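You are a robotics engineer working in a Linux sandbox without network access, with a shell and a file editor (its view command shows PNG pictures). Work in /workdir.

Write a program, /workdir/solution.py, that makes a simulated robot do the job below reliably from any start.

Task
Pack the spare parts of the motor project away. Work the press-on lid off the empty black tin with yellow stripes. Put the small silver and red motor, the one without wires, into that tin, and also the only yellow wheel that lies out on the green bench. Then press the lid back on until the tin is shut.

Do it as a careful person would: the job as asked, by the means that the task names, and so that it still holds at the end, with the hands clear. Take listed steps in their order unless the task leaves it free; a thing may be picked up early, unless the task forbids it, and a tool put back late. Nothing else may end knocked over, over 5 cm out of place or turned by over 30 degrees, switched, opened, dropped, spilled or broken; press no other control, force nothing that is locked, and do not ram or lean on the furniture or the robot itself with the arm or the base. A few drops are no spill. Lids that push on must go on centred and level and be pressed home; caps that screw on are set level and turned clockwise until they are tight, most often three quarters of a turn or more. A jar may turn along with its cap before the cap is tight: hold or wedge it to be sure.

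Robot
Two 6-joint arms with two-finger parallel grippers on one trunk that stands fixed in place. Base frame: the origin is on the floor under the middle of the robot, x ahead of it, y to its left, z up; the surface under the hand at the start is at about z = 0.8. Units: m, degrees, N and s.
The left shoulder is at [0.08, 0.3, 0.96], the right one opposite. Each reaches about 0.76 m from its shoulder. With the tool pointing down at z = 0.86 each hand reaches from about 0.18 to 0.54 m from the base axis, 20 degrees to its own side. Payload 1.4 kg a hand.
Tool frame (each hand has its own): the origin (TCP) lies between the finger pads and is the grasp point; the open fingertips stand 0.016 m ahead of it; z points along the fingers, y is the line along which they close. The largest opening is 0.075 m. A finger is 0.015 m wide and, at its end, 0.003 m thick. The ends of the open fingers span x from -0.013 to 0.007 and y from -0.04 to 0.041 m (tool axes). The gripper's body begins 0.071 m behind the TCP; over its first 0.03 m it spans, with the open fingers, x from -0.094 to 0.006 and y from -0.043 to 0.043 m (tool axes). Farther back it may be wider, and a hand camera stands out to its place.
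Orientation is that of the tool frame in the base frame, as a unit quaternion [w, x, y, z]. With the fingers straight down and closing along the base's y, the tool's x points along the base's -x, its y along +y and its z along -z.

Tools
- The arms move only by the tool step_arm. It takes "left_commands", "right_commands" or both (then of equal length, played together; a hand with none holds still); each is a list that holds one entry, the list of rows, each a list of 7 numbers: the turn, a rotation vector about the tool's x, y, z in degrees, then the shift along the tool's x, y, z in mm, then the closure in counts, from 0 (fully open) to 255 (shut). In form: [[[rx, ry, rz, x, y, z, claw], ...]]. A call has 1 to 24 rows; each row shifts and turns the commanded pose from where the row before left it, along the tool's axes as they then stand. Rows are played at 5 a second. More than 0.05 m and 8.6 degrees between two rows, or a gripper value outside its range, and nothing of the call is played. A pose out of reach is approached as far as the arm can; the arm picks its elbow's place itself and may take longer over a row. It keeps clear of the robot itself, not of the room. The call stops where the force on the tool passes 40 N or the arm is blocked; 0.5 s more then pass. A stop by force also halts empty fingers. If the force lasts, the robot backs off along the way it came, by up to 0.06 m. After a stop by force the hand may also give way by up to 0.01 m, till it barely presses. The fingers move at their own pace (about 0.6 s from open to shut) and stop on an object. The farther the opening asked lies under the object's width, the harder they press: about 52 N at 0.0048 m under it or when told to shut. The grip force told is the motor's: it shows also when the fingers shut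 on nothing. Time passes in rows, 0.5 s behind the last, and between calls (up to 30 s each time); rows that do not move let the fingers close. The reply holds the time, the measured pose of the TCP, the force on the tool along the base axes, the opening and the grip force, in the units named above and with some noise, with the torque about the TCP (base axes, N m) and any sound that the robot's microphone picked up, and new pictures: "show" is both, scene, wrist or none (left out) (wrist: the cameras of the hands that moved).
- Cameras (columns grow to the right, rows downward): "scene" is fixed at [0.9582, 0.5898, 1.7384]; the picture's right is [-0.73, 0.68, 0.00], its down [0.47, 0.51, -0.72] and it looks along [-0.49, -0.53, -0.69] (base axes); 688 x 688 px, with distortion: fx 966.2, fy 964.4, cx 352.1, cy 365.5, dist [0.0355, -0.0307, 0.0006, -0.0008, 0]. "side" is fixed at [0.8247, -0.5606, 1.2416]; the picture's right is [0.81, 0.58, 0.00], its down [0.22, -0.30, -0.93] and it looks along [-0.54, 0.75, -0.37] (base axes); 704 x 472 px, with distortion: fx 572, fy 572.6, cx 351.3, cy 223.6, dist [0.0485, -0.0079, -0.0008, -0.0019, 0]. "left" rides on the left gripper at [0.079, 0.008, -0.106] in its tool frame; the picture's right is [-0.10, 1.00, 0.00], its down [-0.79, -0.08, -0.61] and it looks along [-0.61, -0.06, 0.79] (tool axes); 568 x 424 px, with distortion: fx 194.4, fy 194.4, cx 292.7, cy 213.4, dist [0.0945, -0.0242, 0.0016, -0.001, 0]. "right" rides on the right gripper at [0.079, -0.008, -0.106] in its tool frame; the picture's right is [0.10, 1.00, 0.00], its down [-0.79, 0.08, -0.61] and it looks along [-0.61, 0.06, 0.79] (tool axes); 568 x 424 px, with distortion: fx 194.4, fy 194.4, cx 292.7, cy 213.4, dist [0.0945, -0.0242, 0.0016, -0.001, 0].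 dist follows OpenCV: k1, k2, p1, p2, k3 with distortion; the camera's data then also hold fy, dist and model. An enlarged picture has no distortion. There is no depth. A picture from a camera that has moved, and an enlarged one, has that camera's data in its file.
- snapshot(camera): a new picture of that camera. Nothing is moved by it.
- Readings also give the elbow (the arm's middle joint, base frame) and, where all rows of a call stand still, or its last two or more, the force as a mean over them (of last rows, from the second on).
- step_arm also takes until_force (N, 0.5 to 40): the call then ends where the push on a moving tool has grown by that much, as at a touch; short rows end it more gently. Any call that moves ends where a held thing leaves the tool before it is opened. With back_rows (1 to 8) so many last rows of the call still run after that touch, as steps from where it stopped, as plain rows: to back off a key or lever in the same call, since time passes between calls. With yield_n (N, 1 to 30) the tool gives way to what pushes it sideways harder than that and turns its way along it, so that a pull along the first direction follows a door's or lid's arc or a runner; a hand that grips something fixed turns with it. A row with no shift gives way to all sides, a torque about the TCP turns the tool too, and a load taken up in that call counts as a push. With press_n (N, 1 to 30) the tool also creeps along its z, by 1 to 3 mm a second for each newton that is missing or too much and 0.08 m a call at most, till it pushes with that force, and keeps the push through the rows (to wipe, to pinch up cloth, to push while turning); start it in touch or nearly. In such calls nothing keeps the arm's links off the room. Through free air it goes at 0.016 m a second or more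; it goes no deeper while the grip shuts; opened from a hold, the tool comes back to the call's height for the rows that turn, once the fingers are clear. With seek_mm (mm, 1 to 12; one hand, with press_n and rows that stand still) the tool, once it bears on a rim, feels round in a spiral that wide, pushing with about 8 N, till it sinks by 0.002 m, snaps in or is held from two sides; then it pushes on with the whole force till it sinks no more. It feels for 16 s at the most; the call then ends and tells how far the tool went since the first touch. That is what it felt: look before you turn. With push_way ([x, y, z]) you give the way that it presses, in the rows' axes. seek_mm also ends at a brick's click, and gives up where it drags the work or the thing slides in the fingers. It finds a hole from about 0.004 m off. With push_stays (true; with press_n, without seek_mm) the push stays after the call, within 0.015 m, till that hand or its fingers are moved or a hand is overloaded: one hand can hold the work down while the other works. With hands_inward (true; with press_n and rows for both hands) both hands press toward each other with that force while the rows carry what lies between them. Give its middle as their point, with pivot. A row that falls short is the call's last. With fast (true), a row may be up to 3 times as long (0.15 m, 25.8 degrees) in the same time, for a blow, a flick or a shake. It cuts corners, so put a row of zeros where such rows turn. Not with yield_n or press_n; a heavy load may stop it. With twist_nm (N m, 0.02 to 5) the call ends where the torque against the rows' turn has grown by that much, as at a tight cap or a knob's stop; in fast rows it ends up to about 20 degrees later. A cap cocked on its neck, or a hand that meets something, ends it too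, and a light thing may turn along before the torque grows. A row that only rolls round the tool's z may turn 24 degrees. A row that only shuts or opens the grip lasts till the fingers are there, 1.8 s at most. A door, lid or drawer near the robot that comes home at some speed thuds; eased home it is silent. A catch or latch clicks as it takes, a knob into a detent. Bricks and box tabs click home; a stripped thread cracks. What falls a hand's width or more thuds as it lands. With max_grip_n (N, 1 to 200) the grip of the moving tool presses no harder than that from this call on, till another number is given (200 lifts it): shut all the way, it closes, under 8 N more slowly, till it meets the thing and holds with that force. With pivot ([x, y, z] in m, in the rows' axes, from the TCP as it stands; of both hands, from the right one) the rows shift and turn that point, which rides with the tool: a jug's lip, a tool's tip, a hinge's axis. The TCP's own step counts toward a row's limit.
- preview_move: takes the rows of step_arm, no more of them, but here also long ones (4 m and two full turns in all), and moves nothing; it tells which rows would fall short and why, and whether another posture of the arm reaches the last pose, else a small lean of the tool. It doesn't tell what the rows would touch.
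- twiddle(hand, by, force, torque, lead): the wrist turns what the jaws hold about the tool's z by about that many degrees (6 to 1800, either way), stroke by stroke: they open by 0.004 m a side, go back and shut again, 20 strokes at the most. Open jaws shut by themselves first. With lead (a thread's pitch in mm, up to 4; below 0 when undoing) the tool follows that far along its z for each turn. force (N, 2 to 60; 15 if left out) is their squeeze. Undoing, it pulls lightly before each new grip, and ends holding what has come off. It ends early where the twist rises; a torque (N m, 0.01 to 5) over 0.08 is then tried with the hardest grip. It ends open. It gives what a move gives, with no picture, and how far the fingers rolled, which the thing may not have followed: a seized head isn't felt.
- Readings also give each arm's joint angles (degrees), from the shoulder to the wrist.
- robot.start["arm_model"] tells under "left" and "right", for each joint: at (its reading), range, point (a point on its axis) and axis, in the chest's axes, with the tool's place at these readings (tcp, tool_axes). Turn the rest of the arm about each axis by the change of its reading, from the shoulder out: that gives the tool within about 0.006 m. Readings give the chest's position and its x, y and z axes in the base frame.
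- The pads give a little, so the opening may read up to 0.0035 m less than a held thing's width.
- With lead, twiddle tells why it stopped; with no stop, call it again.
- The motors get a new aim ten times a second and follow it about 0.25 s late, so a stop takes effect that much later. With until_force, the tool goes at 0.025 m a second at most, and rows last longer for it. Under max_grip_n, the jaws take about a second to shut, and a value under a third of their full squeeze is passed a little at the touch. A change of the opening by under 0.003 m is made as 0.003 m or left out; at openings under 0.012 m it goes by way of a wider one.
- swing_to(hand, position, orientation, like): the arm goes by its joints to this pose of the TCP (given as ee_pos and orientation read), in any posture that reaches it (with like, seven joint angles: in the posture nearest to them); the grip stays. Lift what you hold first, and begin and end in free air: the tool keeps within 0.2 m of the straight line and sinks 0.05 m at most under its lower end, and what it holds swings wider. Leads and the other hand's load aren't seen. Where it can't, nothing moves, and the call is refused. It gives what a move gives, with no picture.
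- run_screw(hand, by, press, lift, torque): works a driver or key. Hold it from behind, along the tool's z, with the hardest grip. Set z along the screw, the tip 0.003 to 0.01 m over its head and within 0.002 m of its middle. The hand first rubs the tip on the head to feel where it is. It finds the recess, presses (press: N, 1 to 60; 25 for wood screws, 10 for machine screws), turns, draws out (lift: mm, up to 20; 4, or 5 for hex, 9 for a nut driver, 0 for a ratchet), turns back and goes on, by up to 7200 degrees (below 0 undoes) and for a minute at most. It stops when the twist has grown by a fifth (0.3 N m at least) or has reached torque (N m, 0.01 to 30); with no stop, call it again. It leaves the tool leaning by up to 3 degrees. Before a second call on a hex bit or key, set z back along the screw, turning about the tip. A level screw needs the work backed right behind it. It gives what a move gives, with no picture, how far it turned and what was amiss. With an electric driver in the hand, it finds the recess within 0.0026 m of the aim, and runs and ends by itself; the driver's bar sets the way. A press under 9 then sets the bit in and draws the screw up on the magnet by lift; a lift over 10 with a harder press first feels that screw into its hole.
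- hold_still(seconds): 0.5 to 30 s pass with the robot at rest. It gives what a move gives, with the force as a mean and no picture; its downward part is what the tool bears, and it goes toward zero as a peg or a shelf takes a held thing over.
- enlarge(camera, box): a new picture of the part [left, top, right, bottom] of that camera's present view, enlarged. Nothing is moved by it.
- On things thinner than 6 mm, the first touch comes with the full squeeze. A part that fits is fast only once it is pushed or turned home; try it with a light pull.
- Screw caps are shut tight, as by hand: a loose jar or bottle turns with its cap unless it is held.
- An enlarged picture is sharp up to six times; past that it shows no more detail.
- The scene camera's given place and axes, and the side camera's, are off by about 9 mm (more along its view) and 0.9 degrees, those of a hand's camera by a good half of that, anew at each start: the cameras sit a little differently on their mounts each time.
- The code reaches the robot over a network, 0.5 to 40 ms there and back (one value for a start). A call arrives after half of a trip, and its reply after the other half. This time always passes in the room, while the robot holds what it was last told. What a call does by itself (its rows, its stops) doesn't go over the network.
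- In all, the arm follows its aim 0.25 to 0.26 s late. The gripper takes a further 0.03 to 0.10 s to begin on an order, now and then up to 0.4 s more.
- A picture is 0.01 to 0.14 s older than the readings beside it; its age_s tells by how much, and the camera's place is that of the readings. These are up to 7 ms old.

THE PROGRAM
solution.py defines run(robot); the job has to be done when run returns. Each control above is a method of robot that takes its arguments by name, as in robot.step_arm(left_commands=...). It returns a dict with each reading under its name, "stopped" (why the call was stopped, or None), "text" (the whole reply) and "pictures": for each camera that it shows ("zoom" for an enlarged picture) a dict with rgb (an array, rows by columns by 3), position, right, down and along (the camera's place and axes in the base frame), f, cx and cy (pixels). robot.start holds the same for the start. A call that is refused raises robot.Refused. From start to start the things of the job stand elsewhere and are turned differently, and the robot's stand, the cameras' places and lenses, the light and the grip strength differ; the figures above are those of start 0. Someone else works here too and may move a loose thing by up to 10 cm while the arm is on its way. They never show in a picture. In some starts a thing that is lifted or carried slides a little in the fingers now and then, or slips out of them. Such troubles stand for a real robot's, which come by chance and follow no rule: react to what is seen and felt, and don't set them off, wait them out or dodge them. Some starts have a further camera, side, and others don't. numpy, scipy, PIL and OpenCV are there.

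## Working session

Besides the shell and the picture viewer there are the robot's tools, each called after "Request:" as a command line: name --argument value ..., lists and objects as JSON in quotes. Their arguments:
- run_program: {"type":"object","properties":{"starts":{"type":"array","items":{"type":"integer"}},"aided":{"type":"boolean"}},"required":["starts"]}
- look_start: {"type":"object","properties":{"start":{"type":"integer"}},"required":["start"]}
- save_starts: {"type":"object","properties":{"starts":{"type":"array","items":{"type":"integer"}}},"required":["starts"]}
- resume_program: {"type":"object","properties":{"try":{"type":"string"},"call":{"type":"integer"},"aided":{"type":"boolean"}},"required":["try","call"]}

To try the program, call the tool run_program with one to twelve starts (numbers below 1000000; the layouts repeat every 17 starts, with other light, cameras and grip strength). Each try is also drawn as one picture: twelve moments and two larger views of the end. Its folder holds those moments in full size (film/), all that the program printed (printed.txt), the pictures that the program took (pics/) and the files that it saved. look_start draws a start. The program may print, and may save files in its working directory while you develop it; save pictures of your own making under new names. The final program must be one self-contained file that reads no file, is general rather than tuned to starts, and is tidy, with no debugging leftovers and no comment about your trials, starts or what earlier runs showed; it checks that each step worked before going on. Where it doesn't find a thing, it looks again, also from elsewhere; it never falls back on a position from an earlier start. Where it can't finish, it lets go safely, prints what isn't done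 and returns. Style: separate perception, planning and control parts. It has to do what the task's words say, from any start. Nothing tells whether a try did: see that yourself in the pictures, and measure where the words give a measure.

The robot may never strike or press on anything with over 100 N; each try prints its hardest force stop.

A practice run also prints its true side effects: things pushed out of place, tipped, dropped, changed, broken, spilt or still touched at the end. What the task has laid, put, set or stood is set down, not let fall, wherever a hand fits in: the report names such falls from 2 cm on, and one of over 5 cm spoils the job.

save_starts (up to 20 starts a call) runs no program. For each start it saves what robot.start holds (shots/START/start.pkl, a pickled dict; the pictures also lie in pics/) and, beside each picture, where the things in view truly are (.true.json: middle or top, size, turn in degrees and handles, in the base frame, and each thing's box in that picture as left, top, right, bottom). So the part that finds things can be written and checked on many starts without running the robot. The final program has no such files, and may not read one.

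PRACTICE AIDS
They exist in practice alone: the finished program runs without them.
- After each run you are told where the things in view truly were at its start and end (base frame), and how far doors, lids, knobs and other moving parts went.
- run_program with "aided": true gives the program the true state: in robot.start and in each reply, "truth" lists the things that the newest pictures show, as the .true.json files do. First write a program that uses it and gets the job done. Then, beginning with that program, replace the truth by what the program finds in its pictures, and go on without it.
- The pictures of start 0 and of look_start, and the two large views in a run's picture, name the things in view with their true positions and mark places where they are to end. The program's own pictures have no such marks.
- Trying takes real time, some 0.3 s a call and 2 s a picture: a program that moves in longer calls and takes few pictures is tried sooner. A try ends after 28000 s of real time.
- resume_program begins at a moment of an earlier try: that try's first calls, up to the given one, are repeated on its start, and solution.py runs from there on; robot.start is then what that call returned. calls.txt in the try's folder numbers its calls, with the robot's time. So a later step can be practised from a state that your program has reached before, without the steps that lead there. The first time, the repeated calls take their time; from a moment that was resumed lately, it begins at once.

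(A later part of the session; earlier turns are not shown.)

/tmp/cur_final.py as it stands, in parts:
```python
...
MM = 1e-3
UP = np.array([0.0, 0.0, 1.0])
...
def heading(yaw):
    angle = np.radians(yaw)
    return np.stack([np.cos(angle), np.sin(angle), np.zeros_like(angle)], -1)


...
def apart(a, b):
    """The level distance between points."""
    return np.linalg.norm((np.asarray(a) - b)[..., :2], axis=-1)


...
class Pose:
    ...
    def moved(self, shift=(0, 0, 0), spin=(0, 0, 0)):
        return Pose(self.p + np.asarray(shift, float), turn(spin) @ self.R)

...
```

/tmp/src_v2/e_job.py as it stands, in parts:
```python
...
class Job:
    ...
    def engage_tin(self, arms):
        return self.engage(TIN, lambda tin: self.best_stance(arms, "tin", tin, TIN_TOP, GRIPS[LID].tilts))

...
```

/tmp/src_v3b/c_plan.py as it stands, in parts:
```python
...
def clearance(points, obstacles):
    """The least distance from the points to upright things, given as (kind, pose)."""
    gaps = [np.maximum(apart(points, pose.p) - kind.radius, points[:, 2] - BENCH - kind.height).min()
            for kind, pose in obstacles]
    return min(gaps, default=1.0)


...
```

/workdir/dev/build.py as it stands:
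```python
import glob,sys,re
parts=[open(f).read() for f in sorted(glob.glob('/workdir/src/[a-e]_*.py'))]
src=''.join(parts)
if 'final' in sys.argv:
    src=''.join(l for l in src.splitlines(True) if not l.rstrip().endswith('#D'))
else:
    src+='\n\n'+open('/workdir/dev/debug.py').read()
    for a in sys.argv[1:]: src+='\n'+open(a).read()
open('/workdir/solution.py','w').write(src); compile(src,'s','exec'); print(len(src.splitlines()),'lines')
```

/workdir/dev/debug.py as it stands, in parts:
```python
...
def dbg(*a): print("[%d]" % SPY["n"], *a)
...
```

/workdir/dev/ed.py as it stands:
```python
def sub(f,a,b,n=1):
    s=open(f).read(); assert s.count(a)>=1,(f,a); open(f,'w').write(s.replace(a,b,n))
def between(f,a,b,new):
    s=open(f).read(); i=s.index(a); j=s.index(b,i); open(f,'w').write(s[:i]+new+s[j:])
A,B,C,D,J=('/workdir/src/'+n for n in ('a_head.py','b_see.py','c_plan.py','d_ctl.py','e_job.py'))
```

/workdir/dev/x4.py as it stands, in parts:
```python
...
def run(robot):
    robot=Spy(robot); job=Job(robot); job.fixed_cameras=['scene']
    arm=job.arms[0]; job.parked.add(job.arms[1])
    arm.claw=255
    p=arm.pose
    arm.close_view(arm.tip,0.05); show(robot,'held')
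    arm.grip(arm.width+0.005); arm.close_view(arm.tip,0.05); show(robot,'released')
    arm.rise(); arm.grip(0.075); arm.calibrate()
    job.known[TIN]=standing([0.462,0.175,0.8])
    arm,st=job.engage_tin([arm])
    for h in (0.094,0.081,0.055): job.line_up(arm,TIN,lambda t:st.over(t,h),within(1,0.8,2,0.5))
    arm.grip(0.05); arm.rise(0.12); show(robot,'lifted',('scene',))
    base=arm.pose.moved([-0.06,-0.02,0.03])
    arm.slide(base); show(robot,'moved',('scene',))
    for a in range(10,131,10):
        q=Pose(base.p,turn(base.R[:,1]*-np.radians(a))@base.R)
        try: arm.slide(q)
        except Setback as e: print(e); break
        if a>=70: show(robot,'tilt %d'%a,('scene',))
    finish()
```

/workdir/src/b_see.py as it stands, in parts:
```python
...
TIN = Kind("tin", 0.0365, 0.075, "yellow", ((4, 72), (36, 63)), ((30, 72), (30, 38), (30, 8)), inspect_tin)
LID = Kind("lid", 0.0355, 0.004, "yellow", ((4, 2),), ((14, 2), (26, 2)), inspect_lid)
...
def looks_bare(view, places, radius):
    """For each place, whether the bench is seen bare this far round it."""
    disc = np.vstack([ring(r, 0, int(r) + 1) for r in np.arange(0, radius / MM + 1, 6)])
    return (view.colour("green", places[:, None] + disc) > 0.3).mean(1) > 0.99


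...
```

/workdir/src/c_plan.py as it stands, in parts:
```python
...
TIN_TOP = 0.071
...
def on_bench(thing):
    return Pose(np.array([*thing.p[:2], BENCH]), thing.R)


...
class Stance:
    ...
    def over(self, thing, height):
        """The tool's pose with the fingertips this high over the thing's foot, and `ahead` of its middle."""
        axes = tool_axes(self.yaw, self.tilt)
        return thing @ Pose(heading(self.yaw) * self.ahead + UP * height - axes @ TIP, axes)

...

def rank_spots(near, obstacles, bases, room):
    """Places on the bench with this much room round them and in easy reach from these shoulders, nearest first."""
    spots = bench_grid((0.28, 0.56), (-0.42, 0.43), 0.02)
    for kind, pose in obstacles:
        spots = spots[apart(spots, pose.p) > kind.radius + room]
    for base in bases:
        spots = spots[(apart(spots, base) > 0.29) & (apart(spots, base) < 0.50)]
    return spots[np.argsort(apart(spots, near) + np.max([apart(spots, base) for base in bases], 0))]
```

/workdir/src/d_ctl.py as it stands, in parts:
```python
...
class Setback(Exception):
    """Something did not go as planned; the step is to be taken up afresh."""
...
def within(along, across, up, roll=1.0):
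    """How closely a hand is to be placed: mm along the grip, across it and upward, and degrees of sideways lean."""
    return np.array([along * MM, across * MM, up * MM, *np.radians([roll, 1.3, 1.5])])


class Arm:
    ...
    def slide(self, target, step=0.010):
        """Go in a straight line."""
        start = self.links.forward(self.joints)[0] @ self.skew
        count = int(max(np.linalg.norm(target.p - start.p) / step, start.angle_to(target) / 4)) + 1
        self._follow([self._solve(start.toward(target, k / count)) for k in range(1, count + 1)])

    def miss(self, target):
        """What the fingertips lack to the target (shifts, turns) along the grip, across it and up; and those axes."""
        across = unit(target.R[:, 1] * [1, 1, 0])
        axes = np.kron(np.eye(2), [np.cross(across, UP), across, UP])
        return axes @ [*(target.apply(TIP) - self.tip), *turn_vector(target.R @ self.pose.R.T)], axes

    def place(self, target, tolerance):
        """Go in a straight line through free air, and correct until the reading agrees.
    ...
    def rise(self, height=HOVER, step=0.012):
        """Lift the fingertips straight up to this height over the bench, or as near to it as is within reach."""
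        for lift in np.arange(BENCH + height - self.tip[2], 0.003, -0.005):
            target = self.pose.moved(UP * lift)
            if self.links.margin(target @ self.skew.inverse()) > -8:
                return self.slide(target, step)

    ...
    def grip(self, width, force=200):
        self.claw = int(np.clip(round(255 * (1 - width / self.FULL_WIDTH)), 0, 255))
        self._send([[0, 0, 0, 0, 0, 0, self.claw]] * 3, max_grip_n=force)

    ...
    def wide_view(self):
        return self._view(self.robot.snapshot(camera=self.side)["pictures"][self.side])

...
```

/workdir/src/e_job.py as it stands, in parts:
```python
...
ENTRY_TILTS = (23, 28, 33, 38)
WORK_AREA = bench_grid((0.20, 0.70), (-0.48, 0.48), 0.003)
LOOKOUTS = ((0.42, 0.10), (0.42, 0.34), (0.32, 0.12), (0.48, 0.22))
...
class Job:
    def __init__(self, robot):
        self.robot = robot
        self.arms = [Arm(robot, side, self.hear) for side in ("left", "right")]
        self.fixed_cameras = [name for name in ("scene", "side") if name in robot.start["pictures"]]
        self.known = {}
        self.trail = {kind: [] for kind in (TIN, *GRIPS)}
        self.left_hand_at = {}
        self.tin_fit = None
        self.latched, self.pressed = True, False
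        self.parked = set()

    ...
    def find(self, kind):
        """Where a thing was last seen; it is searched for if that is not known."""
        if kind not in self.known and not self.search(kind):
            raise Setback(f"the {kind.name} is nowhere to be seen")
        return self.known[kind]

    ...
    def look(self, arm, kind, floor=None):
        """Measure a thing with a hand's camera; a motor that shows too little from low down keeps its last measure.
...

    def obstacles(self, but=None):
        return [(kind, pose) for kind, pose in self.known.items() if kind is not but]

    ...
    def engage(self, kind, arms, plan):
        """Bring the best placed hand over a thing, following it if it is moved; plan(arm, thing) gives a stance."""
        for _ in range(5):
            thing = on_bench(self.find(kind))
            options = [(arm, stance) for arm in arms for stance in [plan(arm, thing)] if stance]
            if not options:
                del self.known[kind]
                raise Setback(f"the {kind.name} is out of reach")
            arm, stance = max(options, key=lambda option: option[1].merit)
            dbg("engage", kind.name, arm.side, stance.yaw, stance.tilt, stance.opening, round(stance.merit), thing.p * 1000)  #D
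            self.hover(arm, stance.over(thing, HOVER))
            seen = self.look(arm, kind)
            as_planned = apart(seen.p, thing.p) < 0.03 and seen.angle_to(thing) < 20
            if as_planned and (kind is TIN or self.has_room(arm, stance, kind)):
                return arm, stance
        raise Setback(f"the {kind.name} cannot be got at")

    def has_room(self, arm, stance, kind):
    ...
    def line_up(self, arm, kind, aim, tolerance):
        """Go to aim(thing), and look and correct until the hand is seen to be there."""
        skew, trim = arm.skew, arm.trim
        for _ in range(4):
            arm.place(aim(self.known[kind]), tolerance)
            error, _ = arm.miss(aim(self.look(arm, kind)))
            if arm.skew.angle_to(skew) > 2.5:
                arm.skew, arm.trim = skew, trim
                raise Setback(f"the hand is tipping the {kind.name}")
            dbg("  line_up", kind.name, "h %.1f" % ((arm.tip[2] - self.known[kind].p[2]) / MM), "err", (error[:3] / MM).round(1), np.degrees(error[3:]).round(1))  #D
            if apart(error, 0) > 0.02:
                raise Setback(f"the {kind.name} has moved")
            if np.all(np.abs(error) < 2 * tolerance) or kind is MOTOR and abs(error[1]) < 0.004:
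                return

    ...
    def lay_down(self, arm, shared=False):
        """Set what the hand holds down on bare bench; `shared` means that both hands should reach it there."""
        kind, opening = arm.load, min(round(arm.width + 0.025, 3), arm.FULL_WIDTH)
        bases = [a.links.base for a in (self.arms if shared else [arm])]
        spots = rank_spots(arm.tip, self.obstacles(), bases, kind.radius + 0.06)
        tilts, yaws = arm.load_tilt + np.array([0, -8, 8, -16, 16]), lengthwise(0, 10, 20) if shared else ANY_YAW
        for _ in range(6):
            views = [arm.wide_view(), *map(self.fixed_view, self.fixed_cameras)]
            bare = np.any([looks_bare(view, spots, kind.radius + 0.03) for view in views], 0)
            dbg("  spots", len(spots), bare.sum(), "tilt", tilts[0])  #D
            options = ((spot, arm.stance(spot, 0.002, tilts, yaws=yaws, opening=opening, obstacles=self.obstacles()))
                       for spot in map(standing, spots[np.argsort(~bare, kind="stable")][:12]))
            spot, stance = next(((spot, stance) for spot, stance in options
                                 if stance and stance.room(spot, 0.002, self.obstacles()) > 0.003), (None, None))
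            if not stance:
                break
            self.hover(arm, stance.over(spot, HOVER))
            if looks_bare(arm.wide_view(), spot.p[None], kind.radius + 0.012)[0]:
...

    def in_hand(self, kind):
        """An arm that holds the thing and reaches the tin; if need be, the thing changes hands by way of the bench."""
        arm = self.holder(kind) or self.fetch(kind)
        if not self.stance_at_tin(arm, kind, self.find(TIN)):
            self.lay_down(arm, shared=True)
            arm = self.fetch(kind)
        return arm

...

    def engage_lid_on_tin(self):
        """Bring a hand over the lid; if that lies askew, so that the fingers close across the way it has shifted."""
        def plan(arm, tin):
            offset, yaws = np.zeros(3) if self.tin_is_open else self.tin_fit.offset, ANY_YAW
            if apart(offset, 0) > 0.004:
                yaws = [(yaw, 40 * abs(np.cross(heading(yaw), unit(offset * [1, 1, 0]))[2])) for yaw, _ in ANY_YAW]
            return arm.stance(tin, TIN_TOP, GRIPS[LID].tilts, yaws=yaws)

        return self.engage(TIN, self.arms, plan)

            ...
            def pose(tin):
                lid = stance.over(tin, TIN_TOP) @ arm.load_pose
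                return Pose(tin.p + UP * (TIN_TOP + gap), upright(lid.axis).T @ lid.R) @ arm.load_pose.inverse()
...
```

View /workdir/runs/047_start261/film.png

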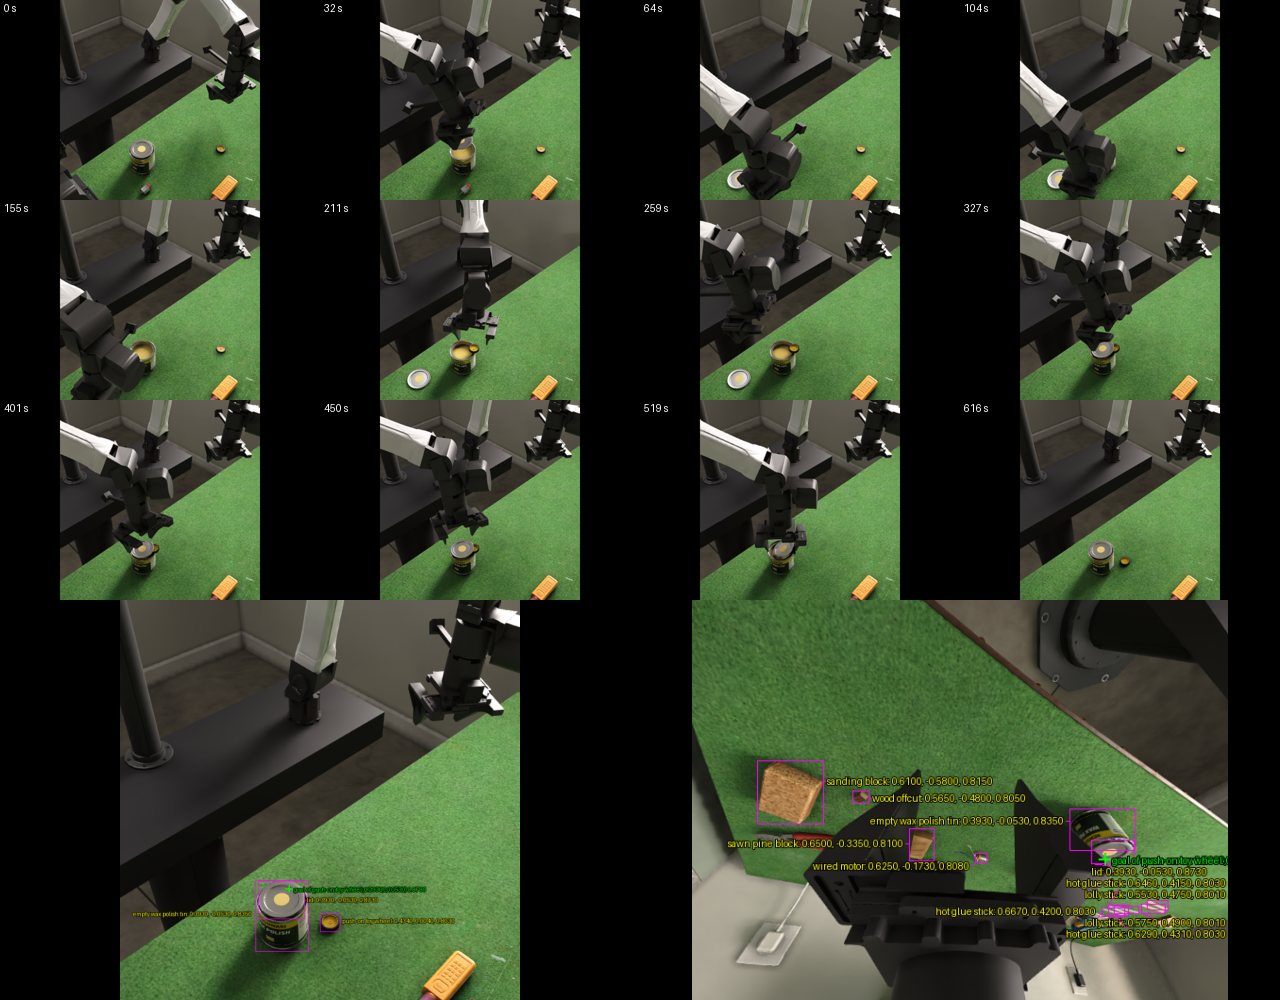

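```bash
cd /workdir && cp -r src /tmp/src_v6 && PYTHONPATH=dev python3 - <<'E'
from ed import *
s=open(J).read().replace('engage_lid_on_tin','engage_tin'); open(J,'w').write(s)
sub(J,'''        """Bring a hand over the lid; if that lies askew, so that the fingers close across the way it has shifted."""''',
'''        """Bring a hand over the tin; if its lid lies askew, so that the fingers close across the way that has slid."""''')
sub(J,'''        self.tin_fit = None
''','''        self.tin_fit, self.tin_shift = None, np.zeros(3)
''')
sub(J,'''        for _ in range(5):
            thing = on_bench(self.find(kind))''','''        for _ in range(4):
            thing = on_bench(self.find(kind))''')
sub(J,'''        raise Setback(f"the {kind.name} cannot be got at")
''','''        if kind is not TIN and apart(self.known[kind].p, self.known[TIN].p) < kind.radius + 0.085:
            self.shift_tin()
        raise Setback(f"the {kind.name} could not be got at")
''')
sub(J,'''    def in_hand(self, kind):''','''    def shift_tin(self):
        """Make room for the fingers: pinch the open tin's wall and move it a little away from what lies beside it."""
        arm, stance = self.engage_tin()
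        tin, ways = on_bench(self.known[TIN]), heading(np.arange(0, 360, 15))
        spots = tin.p - self.tin_shift + ways * MOST_TIN_SHIFT
        spots = spots[self.seen_bare(arm, spots + ways * 0.026, 0.012)]
        gains = clearance(spots, self.obstacles(TIN)) - clearance(tin.p, self.obstacles(TIN))
        dbg("  shift options", len(spots), gains.max(initial=0))  #D
        if not self.tin_is_open or gains.max(initial=0) < 0.01:
            return
        shift = spots[gains.argmax()] - tin.p
        wall = min(heading(stance.yaw + np.array([-90, 90])) * 0.0325, key=lambda side: side @ (tin.p - arm.links.base))
        arm.grip(0.026)
        self.line_up(arm, TIN, lambda tin: stance.over(tin.moved(wall), TIN_TOP + 0.010), within(2, 2, 2))
        grasp = stance.over(self.known[TIN].moved(wall), TIN_TOP - 0.009)
        arm.place(grasp, within(2, 2, 1.5))
        try:
            arm.grip(0, 25)
            dbg("  pinched", arm.width, "shift", shift / MM, arm.miss(grasp)[0][:3] / MM)  #D
            for move in (UP * 0.005, UP * 0.005 + shift, shift):
                arm.slide(grasp.moved(move), 0.005)
        finally:
            arm.grip(0.026)
        self.tin_shift += shift
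        self.known[TIN] = self.known[TIN].moved(shift)
        arm.rise(step=0.006)
        self.look(arm, TIN)

    def in_hand(self, kind):''')
sub(J,'''            views = [arm.wide_view(), *map(self.fixed_view, self.fixed_cameras)]
            bare = np.any([looks_bare(view, spots, kind.radius + 0.03) for view in views], 0)
''','''            bare = self.seen_bare(arm, spots, kind.radius + 0.03)
''')
sub(J,'''    def obstacles(self, but=None):''','''    def seen_bare(self, arm, places, radius):
        views = [arm.wide_view(), *map(self.fixed_view, self.fixed_cameras)]
        return np.any([looks_bare(view, places, radius) for view in views], 0)

    def obstacles(self, but=None):''')
sub(J,'''WORK_AREA =''','''MOST_TIN_SHIFT = 0.042
WORK_AREA =''')
sub(C,'''def rank_spots(near''','''def clearance(places, obstacles):
    """How far places lie from the nearest of these things, given as (kind, pose)."""
    return np.min([apart(places, pose.p) - kind.radius for kind, pose in obstacles], 0)


def rank_spots(near''')
E
for f in src/*.py; do awk -v f=$f 'length>120 && !/#D$/ {print f":"NR}' $f; done
cat > dev/beside.py <<'E'
_carry = Job.carry_to_tin
_laid = set()
def carry_laying(self, arm):
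    """Test: lay the part right beside the tin, on a random side that this hand can manage by letting it fall 3 cm."""
    kind = arm.load
    if kind not in _laid and kind is not LID:
        _laid.add(kind)
        rng = np.random.default_rng(int(abs(self.known[TIN].p[0]) * 1e6) + len(_laid))
        stance = _carry(self, arm)
        tin = self.known[TIN]
        way = heading(rng.choice([0, 25, -25, 50, -50, 180]))
        goal = stance.over(tin.moved(way * rng.choice([0.052, 0.056, 0.06])), 0.082)
        arm.place(goal, within(2, 2, 2))
        arm.grip(arm.width + 0.008); arm.grip(0, 25)
        dbg("TEST DROP", kind.name, way, arm.width)
        self.robot.snapshot(camera=arm.side)
        raise Setback("test drop")
    return _carry(self, arm)
Job.carry_to_tin = carry_laying
E
python3 dev/build.py dev/beside.py
```

```text
1756 lines
```

Request:
run_program --starts '[256,259,261,252,253,258]'

```text
start 256: the program ran to its end; ended at 342 s after 364 calls; force stops 0; side effects: none; picture: runs/048_start256/film.png
truly, at the start (base frame, m): empty wax polish tin middle [0.416, -0.048, 0.835], turned 78.0 degrees; spare motor middle [0.515, -0.102, 0.808], turned -90.0 degrees; push-on toy wheel middle [0.561, 0.326, 0.803], turned 132.0 degrees; lid middle [0.416, -0.048, 0.873], turned 78.0 degrees; wood offcut middle [0.63, -0.39, 0.805], turned -75.0 degrees; lolly stick middle [0.603, 0.475, 0.801], turned -92.0 degrees; wood offcut middle [0.615, -0.48, 0.805], turned -35.0 degrees; white motor lead middle [0.664, -0.202, 0.809]; lolly stick middle [0.625, 0.49, 0.801], turned -87.0 degrees; blue motor lead middle [0.683, -0.206, 0.809]; sawn pine block middle [0.7, -0.335, 0.81], turned 5.0 degrees; wired motor middle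 [0.675, -0.173, 0.808], turned 90.0 degrees; hot glue stick middle [0.679, 0.431, 0.803], turned -171.0 degrees; hot glue stick middle [0.696, 0.415, 0.803], turned 177.0 degrees; hot glue stick middle [0.717, 0.42, 0.803], turned 4.0 degrees; red push-in terminal middle [0.757, -0.259, 0.809], turned to 0.0 degrees (shut 0.0, open 90.0)
truly, at the end (base frame, m): empty wax polish tin middle [0.417, -0.048, 0.835], turned 76.0 degrees; push-on toy wheel middle [0.4, -0.057, 0.816], turned 143.0 degrees; lolly stick middle [0.603, 0.475, 0.801], turned -92.0 degrees; wood offcut middle [0.63, -0.39, 0.805], turned -75.0 degrees; wood offcut middle [0.615, -0.48, 0.805], turned -35.0 degrees; lid middle [0.417, -0.048, 0.873], turned 56.0 degrees; lolly stick middle [0.625, 0.49, 0.801], turned -87.0 degrees; hot glue stick middle [0.679, 0.431, 0.803], turned -171.0 degrees; sawn pine block middle [0.7, -0.335, 0.81], turned 5.0 degrees; white motor lead middle [0.664, -0.202, 0.809]; hot glue stick middle [0.696, 0.415, 0.803], turned 177.0 degrees; sanding block middle [0.66, -0.58, 0.815], turned -10.0 degrees; blue motor lead middle [0.683, -0.206, 0.809]; hot glue stick middle [0.717, 0.42, 0.803], turned 4.0 degrees; wired motor middle [0.675, -0.173, 0.808], turned 90.0 degrees; wood offcut middle [0.725, -0.47, 0.804], turned 5.0 degrees
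truly, parts that move: red push-in terminal turns from 0 (shut) to 90 (open) degrees: 0 at the start, 0 to 0 on the way, 0 at the end; black push-in terminal turns from 0 (shut) to 90 (open) degrees: 0 at the start, 0 to 0 on the way, 0 at the end; red spare motor shaft turns from 0 (shut) to 360 (open) degrees: 0 at the start, -0.3 to 0 on the way, -0.3 at the end; battery box switch slides from 0 (shut) to 8 (open) mm: -0 at the start, -0 to -0 on the way, -0 at the end; wired motor shaft turns from 0 (shut) to 360 (open) degrees: 0 at the start, 0 to 0 on the way, 0 at the end; pinwheel pin turns from 0 (shut) to 360 (open) degrees: 0 at the start, 0 to 0 on the way, 0 at the end
0 foot 98 flank 98 dot 100
[347]   seat offset [-0.25 -0.12  2.87]
[350]     see tin #142 [417.6 -47.8 805.1] lean 0.1 rim 100 band 100 foot 98 flank 98 dot 100
[350]   lid offset [-0.71 -0.43  1.45]
[356]   press 5 [ 2.08  0.15 74.31]
[357]   press 12 [ 1.11  0.37 73.2 ]
[358]     heard snap
[358]   press 18 [ 0.58  0.57 71.49]
[362]     see tin #143 [417.8 -48.3 804.8] lean 0.1 rim 100 band 100 foot 98 flank 95 dot 100
[362]   lid offset [ 0.81  0.3  -0.85]
[362] DONE pressing the lid on
The parts are packed and the tin is shut.
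calls 364 t 342.4 looks 104 place: n 32 iters 0.7 unsettled 0
............................................................................................................................................................................................................................................................................................................................................................................................................................................................................................................................................................................................................................................................................................................................................................................................................................................................................................................................................................................................................................................................................................................................................................................................................................................................................................................................................................................................................................................................................................................................................................................................................................................................................................................................................................................................................................................................................................................................................................................

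start 259: the program ran to its end; ended at 385 s after 420 calls; force stops 0; side effects: none; picture: runs/048_start259/film.png
truly, at the start (base frame, m): empty wax polish tin middle [0.389, 0.058, 0.835], turned 91.0 degrees; spare motor middle [0.415, -0.152, 0.808], turned -90.0 degrees; push-on toy wheel middle [0.403, 0.174, 0.803], turned -45.0 degrees; red spare motor shaft middle [0.415, -0.171, 0.807], turned to 0.0 degrees (shut 0.0, open 360.0); white motor lead middle [0.564, -0.252, 0.809]; lolly stick middle [0.503, 0.425, 0.801], turned -92.0 degrees; blue motor lead middle [0.583, -0.256, 0.809]; wired motor middle [0.575, -0.223, 0.808], turned 90.0 degrees; lolly stick middle [0.525, 0.44, 0.801], turned -87.0 degrees; hot glue stick middle [0.579, 0.381, 0.803], turned -171.0 degrees; hot glue stick middle [0.596, 0.365, 0.803], turned 177.0 degrees; sawn pine block middle [0.6, -0.385, 0.81], turned 5.0 degrees; lid middle [0.389, 0.058, 0.873], turned 91.0 degrees; hot glue stick middle [0.617, 0.37, 0.803], turned 4.0 degrees; black push-in terminal middle [0.657, -0.291, 0.809], turned to 0.0 degrees (shut 0.0, open 90.0); red push-in terminal middle [0.657, -0.309, 0.809], turned to 0.0 degrees (shut 0.0, open 90.0)
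truly, at the end (base frame, m): empty wax polish tin middle [0.39, 0.058, 0.835], turned 92.0 degrees; lolly stick middle [0.503, 0.425, 0.801], turned -92.0 degrees; lolly stick middle [0.525, 0.44, 0.801], turned -87.0 degrees; wood offcut middle [0.53, -0.44, 0.805], turned -75.0 degrees; hot glue stick middle [0.579, 0.381, 0.803], turned -171.0 degrees; wood offcut middle [0.515, -0.53, 0.805], turned -35.0 degrees; white motor lead middle [0.564, -0.252, 0.809]; hot glue stick middle [0.596, 0.365, 0.803], turned 177.0 degrees; sawn pine block middle [0.6, -0.385, 0.81], turned 5.0 degrees; blue motor lead middle [0.583, -0.256, 0.809]; hot glue stick middle [0.617, 0.37, 0.803], turned 4.0 degrees; wired motor middle [0.575, -0.223, 0.808], turned 90.0 degrees; lid middle [0.39, 0.058, 0.873], turned 127.0 degrees; plywood base board middle [0.56, 0.6, 0.804], turned -86.0 degrees; red push-in terminal middle [0.657, -0.309, 0.809], turned to 0.0 degrees (shut 0.0, open 90.0); wood offcut middle [0.625, -0.52, 0.804], turned 5.0 degrees
truly, parts that move: red spare motor shaft turns from 0 (shut) to 360 (open) degrees: 0 at the start, -0.1 to 0 on the way, -0.1 at the end; black push-in terminal turns from 0 (shut) to 90 (open) degrees: 0 at the start, 0 to 0 on the way, 0 at the end; red push-in terminal turns from 0 (shut) to 90 (open) degrees: 0 at the start, 0 to 0 on the way, 0 at the end; battery box switch slides from 0 (shut) to 8 (open) mm: -0 at the start, -0 to -0 on the way, -0 at the end; pinwheel pin turns from 0 (shut) to 360 (open) degrees: 0 at the start, 0 to 0 on the way, 0 at the end; wired motor shaft turns from 0 (shut) to 360 (open) degrees: 0 at the start, 0 to 0 on the way, 0 at the end
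ot 93 flank 100 dot 100
[399]   seat offset [0.12 0.   2.19]
[402]     see tin #133 [391.3  69.1 802. ] lean 0.3 rim 61 band 100 foot 88 flank 100 lid 28 dot 100
[402]   lid offset [ 0.82 -0.32  0.29]
[412]   press 5 [ 0.7   0.57 73.04]
[413]   press 12 [ 0.45  1.04 72.52]
[414]     heard snap
[414]   press 18 [-0.18  1.52 71.01]
[418]     see tin #134 [391.7  69.9 800.5] lean 0.5 rim 99 band 100 foot 88 flank 100 dot 100
[418]   lid offset [ 0.83 -0.36 -0.87]
[418] DONE pressing the lid on
The parts are packed and the tin is shut.
calls 420 t 384.8 looks 99 place: n 40 iters 0.7 unsettled 0
.........................................................................................................................................................................................................................................................................................................................................................................................................................................................................................................................................................................................................................................................................................................................................................................................................................................................................................................................................................................................................................................................................................................................................................................................................................................................................................................................................................................................................................................................................................................................................................................................................................................................................................................................................................................................................................................................................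...................................................................................................

start 261: the program ran to its end; ended at 295 s after 299 calls; force stops 0; side effects: none; picture: runs/048_start261/film.png
truly, at the start (base frame, m): empty wax polish tin middle [0.393, -0.05, 0.835], turned 11.0 degrees; spare motor middle [0.465, -0.102, 0.808], turned -90.0 degrees; push-on toy wheel middle [0.524, 0.163, 0.803], turned 3.0 degrees; red spare motor shaft middle [0.465, -0.121, 0.807], turned to 0.0 degrees (shut 0.0, open 360.0); wood offcut middle [0.58, -0.39, 0.805], turned -75.0 degrees; lolly stick middle [0.553, 0.475, 0.801], turned -92.0 degrees; white motor lead middle [0.614, -0.202, 0.809]; lid middle [0.393, -0.05, 0.873], turned 11.0 degrees; wood offcut middle [0.565, -0.48, 0.805], turned -35.0 degrees; sawn pine block middle [0.65, -0.335, 0.81], turned 5.0 degrees; blue motor lead middle [0.633, -0.206, 0.809]; lolly stick middle [0.575, 0.49, 0.801], turned -87.0 degrees; wired motor middle [0.625, -0.173, 0.808], turned 90.0 degrees; hot glue stick middle [0.629, 0.431, 0.803], turned -171.0 degrees; red push-in terminal middle [0.707, -0.259, 0.809], turned to 0.0 degrees (shut 0.0, open 90.0); black push-in terminal middle [0.707, -0.241, 0.809], turned to 0.0 degrees (shut 0.0, open 90.0)
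truly, at the end (base frame, m): empty wax polish tin middle [0.393, -0.05, 0.835], turned 11.0 degrees; lolly stick middle [0.553, 0.475, 0.801], turned -92.0 degrees; wood offcut middle [0.58, -0.39, 0.805], turned -75.0 degrees; wood offcut middle [0.565, -0.48, 0.805], turned -35.0 degrees; lolly stick middle [0.575, 0.49, 0.801], turned -87.0 degrees; hot glue stick middle [0.629, 0.431, 0.803], turned -171.0 degrees; lid middle [0.393, -0.05, 0.873], turned 7.0 degrees; hot glue stick middle [0.646, 0.415, 0.803], turned 177.0 degrees; sawn pine block middle [0.65, -0.335, 0.81], turned 5.0 degrees; hot glue stick middle [0.667, 0.42, 0.803], turned 4.0 degrees; blue motor lead middle [0.633, -0.206, 0.809]; sanding block middle [0.61, -0.58, 0.815], turned -10.0 degrees; wired motor middle [0.625, -0.173, 0.808], turned 90.0 degrees; wood offcut middle [0.675, -0.47, 0.804], turned 5.0 degrees; plywood base board middle [0.61, 0.65, 0.804], turned -86.0 degrees; red push-in terminal middle [0.707, -0.259, 0.809], turned to 0.0 degrees (shut 0.0, open 90.0)
truly, parts that move: red spare motor shaft turns from 0 (shut) to 360 (open) degrees: 0 at the start, 0 to 0 on the way, 0 at the end; red push-in terminal turns from 0 (shut) to 90 (open) degrees: 0 at the start, 0 to 0 on the way, 0 at the end; black push-in terminal turns from 0 (shut) to 90 (open) degrees: 0 at the start, 0 to 0 on the way, 0 at the end; pinwheel pin turns from 0 (shut) to 360 (open) degrees: 0 at the start, 0 to 0 on the way, 0 at the end; battery box switch slides from 0 (shut) to 8 (open) mm: -0 at the start, -0 to -0 on the way, -0 at the end; wired motor shaft turns from 0 (shut) to 360 (open) degrees: 0 at the start, 0 to 0 on the way, 0 at the end
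 foot 93 flank 78 dot 100
[278]   seat offset [-0.17  0.25  2.22]
[281]     see tin #106 [393.3 -59.2 801.3] lean 0.5 rim 53 band 100 foot 93 flank 62 lid 100 dot 92
[281]   lid offset [0.49 0.33 0.67]
[291]   press 5 [ 0.74 -0.98 73.64]
[292]   press 12 [ 0.41 -1.72 72.42]
[293]     heard snap
[293]   press 18 [-0.17 -1.85 71.04]
[297]     see tin #107 [393.3 -59.7 799.6] lean 0.6 rim 99 band 100 foot 90 flank 74 dot 100
[297]   lid offset [ 0.26  0.05 -0.32]
[297] DONE pressing the lid on
The parts are packed and the tin is shut.
calls 299 t 294.9 looks 76 place: n 31 iters 0.7 unsettled 0
.........................................................................................................................................................................................................................................................................................................................................................................................................................................................................................................................................................................................................................................................................................................................................................................................................................................................................................................................................................................................................................................................................................................................................................................................................................................................................................................................................................................................................................................................................................................................................................................................................................................................................................................................................................................................................................................................................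...................................................................................................

start 252: the program ran to its end; ended at 407 s after 431 calls; force stops 0; side effects: none; picture: runs/048_start252/film.png
truly, at the start (base frame, m): empty wax polish tin middle [0.387, 0.078, 0.835], turned 1.0 degrees; spare motor middle [0.515, -0.102, 0.808], turned -90.0 degrees; push-on toy wheel middle [0.481, 0.235, 0.803], turned -160.0 degrees; lid middle [0.387, 0.078, 0.873], turned 1.0 degrees; red spare motor shaft middle [0.515, -0.121, 0.807], turned to 0.0 degrees (shut 0.0, open 360.0); wood offcut middle [0.63, -0.39, 0.805], turned -75.0 degrees; lolly stick middle [0.603, 0.475, 0.801], turned -92.0 degrees; wood offcut middle [0.615, -0.48, 0.805], turned -35.0 degrees; white motor lead middle [0.664, -0.202, 0.809]; lolly stick middle [0.625, 0.49, 0.801], turned -87.0 degrees; blue motor lead middle [0.683, -0.206, 0.809]; sawn pine block middle [0.7, -0.335, 0.81], turned 5.0 degrees; wired motor middle [0.675, -0.173, 0.808], turned 90.0 degrees; toy phone bottle middle [0.668, 0.047, 0.81], turned 87.0 degrees; red push-in terminal middle [0.757, -0.259, 0.809], turned to 0.0 degrees (shut 0.0, open 90.0); black push-in terminal middle [0.757, -0.241, 0.809], turned to 0.0 degrees (shut 0.0, open 90.0)
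truly, at the end (base frame, m): empty wax polish tin middle [0.354, 0.057, 0.835], turned 8.0 degrees; lid middle [0.354, 0.057, 0.873], turned 1.0 degrees; lolly stick middle [0.603, 0.475, 0.801], turned -92.0 degrees; wood offcut middle [0.63, -0.39, 0.805], turned -75.0 degrees; wood offcut middle [0.615, -0.48, 0.805], turned -35.0 degrees; lolly stick middle [0.625, 0.49, 0.801], turned -87.0 degrees; hot glue stick middle [0.679, 0.431, 0.803], turned -171.0 degrees; sawn pine block middle [0.7, -0.335, 0.81], turned 5.0 degrees; hot glue stick middle [0.696, 0.415, 0.803], turned 177.0 degrees; sanding block middle [0.66, -0.58, 0.815], turned -10.0 degrees; hot glue stick middle [0.717, 0.42, 0.803], turned 4.0 degrees; wired motor middle [0.675, -0.173, 0.808], turned 90.0 degrees; wood offcut middle [0.725, -0.47, 0.804], turned 5.0 degrees
truly, parts that move: red spare motor shaft turns from 0 (shut) to 360 (open) degrees: 0 at the start, -18.2 to 0 on the way, -16.9 at the end; red push-in terminal turns from 0 (shut) to 90 (open) degrees: 0 at the start, 0 to 0 on the way, 0 at the end; black push-in terminal turns from 0 (shut) to 90 (open) degrees: 0 at the start, 0 to 0 on the way, 0 at the end; wired motor shaft turns from 0 (shut) to 360 (open) degrees: 0 at the start, 0 to 0 on the way, 0 at the end; pinwheel pin turns from 0 (shut) to 360 (open) degrees: 0 at the start, 0 to 0 on the way, 0 at the end
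 foot 76 flank 85 dot 100
[414]   seat offset [0.68 0.25 4.18]
[417]     see tin #165 [351.5  59.7 803.2] lean 0.3 rim 64 band 100 foot 71 flank 95 dot 100
[417]   lid offset [ 0.13 -0.61  0.77]
[423]   press 5 [ 1.16  0.72 74.41]
[424]   press 12 [ 1.2   1.56 73.39]
[425]     heard snap
[425]   press 18 [ 0.96  2.34 71.47]
[429]     see tin #166 [351.3  59.6 803.2] lean 0.5 rim 66 band 100 foot 41 flank 93 lid 0 dot 100
[429]   lid offset [ 0.38 -0.29 -0.59]
[429] DONE pressing the lid on
The parts are packed and the tin is shut.
calls 431 t 407.0 looks 120 place: n 37 iters 0.7 unsettled 1
.........................................................................................................................................................................................................................................................................................................................................................................................................................................................................................................................................................................................................................................................................................................................................................................................................................................................................................................................................................................................................................................................................................................................................................................................................................................................................................................................................................................................................................................................................................................................................................................................................................................................................................................................................................................................................................................................................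...................................................................................................

start 253: the program ran to its end; ended at 555 s after 606 calls; force stops 0; side effects: none; picture: runs/048_start253/film.png
truly, at the start (base frame, m): empty wax polish tin middle [0.471, 0.061, 0.835], turned 35.0 degrees; spare motor middle [0.415, -0.102, 0.808], turned -90.0 degrees; push-on toy wheel middle [0.43, 0.313, 0.803], turned -123.0 degrees; wood offcut middle [0.53, -0.39, 0.805], turned -75.0 degrees; sawn pine block middle [0.6, -0.335, 0.81], turned 5.0 degrees; blue motor lead middle [0.583, -0.206, 0.809]; lolly stick middle [0.503, 0.475, 0.801], turned -92.0 degrees; wood offcut middle [0.515, -0.48, 0.805], turned -35.0 degrees; wired motor middle [0.575, -0.173, 0.808], turned 90.0 degrees; hot glue stick middle [0.579, 0.431, 0.803], turned -171.0 degrees; hot glue stick middle [0.596, 0.415, 0.803], turned 177.0 degrees; lolly stick middle [0.525, 0.49, 0.801], turned -87.0 degrees; lid middle [0.471, 0.061, 0.873], turned 35.0 degrees; hot glue stick middle [0.617, 0.42, 0.803], turned 4.0 degrees; red push-in terminal middle [0.657, -0.259, 0.809], turned to 0.0 degrees (shut 0.0, open 90.0); black push-in terminal middle [0.657, -0.241, 0.809], turned to 0.0 degrees (shut 0.0, open 90.0)
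truly, at the end (base frame, m): empty wax polish tin middle [0.437, 0.087, 0.835], turned 53.0 degrees; spare motor middle [0.55, 0.05, 0.814], turned -114.0 degrees; wood offcut middle [0.53, -0.39, 0.805], turned -75.0 degrees; lolly stick middle [0.503, 0.475, 0.801], turned -92.0 degrees; wood offcut middle [0.515, -0.48, 0.805], turned -35.0 degrees; lolly stick middle [0.525, 0.49, 0.801], turned -87.0 degrees; hot glue stick middle [0.579, 0.431, 0.803], turned -171.0 degrees; sawn pine block middle [0.6, -0.335, 0.81], turned 5.0 degrees; hot glue stick middle [0.596, 0.415, 0.803], turned 177.0 degrees; lid middle [0.437, 0.087, 0.873], turned 54.0 degrees; hot glue stick middle [0.617, 0.42, 0.803], turned 4.0 degrees; blue motor lead middle [0.583, -0.206, 0.809]; sanding block middle [0.56, -0.58, 0.815], turned -10.0 degrees; wired motor middle [0.575, -0.173, 0.808], turned 90.0 degrees; wood offcut middle [0.625, -0.47, 0.804], turned 5.0 degrees; red push-in terminal middle [0.657, -0.259, 0.809], turned to 0.0 degrees (shut 0.0, open 90.0)
truly, parts that move: red push-in terminal turns from 0 (shut) to 90 (open) degrees: 0 at the start, 0 to 0 on the way, 0 at the end; black push-in terminal turns from 0 (shut) to 90 (open) degrees: 0 at the start, 0 to 0 on the way, 0 at the end; battery box switch slides from 0 (shut) to 8 (open) mm: -0 at the start, -0 to -0 on the way, -0 at the end; red spare motor shaft turns from 0 (shut) to 360 (open) degrees: 0 at the start, 0 to 34.2 on the way, 30 at the end; pinwheel pin turns from 0 (shut) to 360 (open) degrees: 0 at the start, 0 to 5.2 on the way, 5.2 at the end; wired motor shaft turns from 0 (shut) to 360 (open) degrees: 0 at the start, 0 to 0 on the way, 0 at the end
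t 95 flank 100 dot 100
[589]   seat offset [0.32 0.24 3.24]
[592]     see tin #278 [440.2  88.8 802.6] lean 0.1 rim 99 band 100 foot 91 flank 100 dot 100
[592]   lid offset [-0.33 -0.16  1.13]
[598]   press 5 [ 2.7  -1.73 75.22]
[599]   press 12 [ 1.59 -1.56 73.98]
[600]     heard snap
[600]   press 18 [-0.15 -1.   72.01]
[604]     see tin #279 [439.7  88.5 802.1] lean 0.1 rim 97 band 100 foot 93 flank 100 lid 56 dot 100
[604]   lid offset [-0.07 -0.    0.03]
[604] DONE pressing the lid on
The parts are packed and the tin is shut.
calls 606 t 554.7 looks 207 place: n 45 iters 0.7 unsettled 1
.........................................................................................................................................................................................................................................................................................................................................................................................................................................................................................................................................................................................................................................................................................................................................................................................................................................................................................................................................................................................................................................................................................................................................................................................................................................................................................................................................................................................................................................................................................................................................................................................................................................................................................................................................................................................................................................................................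...................................................................................................

start 258: the program ran to its end; ended at 609 s after 685 calls; force stops 0; side effects: none; picture: runs/048_start258/film.png
truly, at the start (base frame, m): empty wax polish tin middle [0.398, 0.161, 0.835], turned 42.0 degrees; spare motor middle [0.415, -0.102, 0.808], turned -90.0 degrees; push-on toy wheel middle [0.464, 0.305, 0.803], turned -139.0 degrees; lid middle [0.398, 0.161, 0.873], turned 42.0 degrees; wood offcut middle [0.53, -0.39, 0.805], turned -75.0 degrees; white motor lead middle [0.564, -0.202, 0.809]; sawn pine block middle [0.6, -0.335, 0.81], turned 5.0 degrees; lolly stick middle [0.503, 0.475, 0.801], turned -92.0 degrees; blue motor lead middle [0.583, -0.206, 0.809]; wood offcut middle [0.515, -0.48, 0.805], turned -35.0 degrees; wired motor middle [0.575, -0.173, 0.808], turned 90.0 degrees; hot glue stick middle [0.579, 0.431, 0.803], turned -171.0 degrees; lolly stick middle [0.525, 0.49, 0.801], turned -87.0 degrees; hot glue stick middle [0.596, 0.415, 0.803], turned 177.0 degrees; hot glue stick middle [0.617, 0.42, 0.803], turned 4.0 degrees; red push-in terminal middle [0.657, -0.259, 0.809], turned to 0.0 degrees (shut 0.0, open 90.0)
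truly, at the end (base frame, m): empty wax polish tin middle [0.397, 0.16, 0.835], turned 44.0 degrees; lid middle [0.397, 0.16, 0.873], turned 17.0 degrees; wood offcut middle [0.53, -0.39, 0.805], turned -75.0 degrees; lolly stick middle [0.503, 0.475, 0.801], turned -92.0 degrees; wood offcut middle [0.515, -0.48, 0.805], turned -35.0 degrees; lolly stick middle [0.525, 0.49, 0.801], turned -87.0 degrees; hot glue stick middle [0.579, 0.431, 0.803], turned -171.0 degrees; hot glue stick middle [0.596, 0.415, 0.803], turned 177.0 degrees; sawn pine block middle [0.6, -0.335, 0.81], turned 5.0 degrees; hot glue stick middle [0.617, 0.42, 0.803], turned 4.0 degrees; sanding block middle [0.56, -0.58, 0.815], turned -10.0 degrees; wood offcut middle [0.625, -0.47, 0.804], turned 5.0 degrees; wired motor middle [0.575, -0.173, 0.808], turned 90.0 degrees; red push-in terminal middle [0.657, -0.259, 0.809], turned to 0.0 degrees (shut 0.0, open 90.0); black push-in terminal middle [0.657, -0.241, 0.809], turned to 0.0 degrees (shut 0.0, open 90.0); plywood base board middle [0.56, 0.65, 0.804], turned -86.0 degrees
truly, parts that move: red push-in terminal turns from 0 (shut) to 90 (open) degrees: 0 at the start, 0 to 0 on the way, 0 at the end; black push-in terminal turns from 0 (shut) to 90 (open) degrees: 0 at the start, 0 to 0 on the way, 0 at the end; battery box switch slides from 0 (shut) to 8 (open) mm: -0 at the start, -0 to -0 on the way, -0 at the end; red spare motor shaft turns from 0 (shut) to 360 (open) degrees: 0 at the start, 0 to 0 on the way, -0 at the end; pinwheel pin turns from 0 (shut) to 360 (open) degrees: 0 at the start, 0 to 0 on the way, 0 at the end; glue gun trigger slides from 0 (shut) to 12 (open) mm: -0 at the start, -0 to -0 on the way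, -0 at the end; wired motor shaft turns from 0 (shut) to 360 (open) degrees: 0 at the start, 0 to 0 on the way, 0 at the end
 802.9] lean 0.1 rim 100 band 100 foot 95 flank 100 dot 100
[668]   seat offset [0.47 0.02 3.32]
[671]     see tin #162 [396.7 160.  803.5] lean 0.1 rim 100 band 100 foot 95 flank 100 dot 100
[671]   lid offset [0.4  0.08 0.94]
[678]   press 5 [ 0.33 -1.73 75.23]
[679]     heard snap
[679]   press 12 [-0.41 -1.75 73.02]
[683]     see tin #163 [397.2 160.4 803.5] lean 0.1 rim 100 band 100 foot 95 flank 98 lid 100 dot 100
[683]   lid offset [ 0.16 -0.17 -0.22]
[683] DONE pressing the lid on
The parts are packed and the tin is shut.
calls 685 t 609.0 looks 119 place: n 49 iters 0.6 unsettled 20
...........................................................................................................................................................................................................................................................................................................................................................................................................................................................................................................................................................................................................................................................................................................................................................................................................................................................................................................................................................................................................................................................................................................................................................................................................................................................................................................................................................................................................................................................................................................................................................................................................................................................................................................................................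.................................................................................................................................................................................................................................
```

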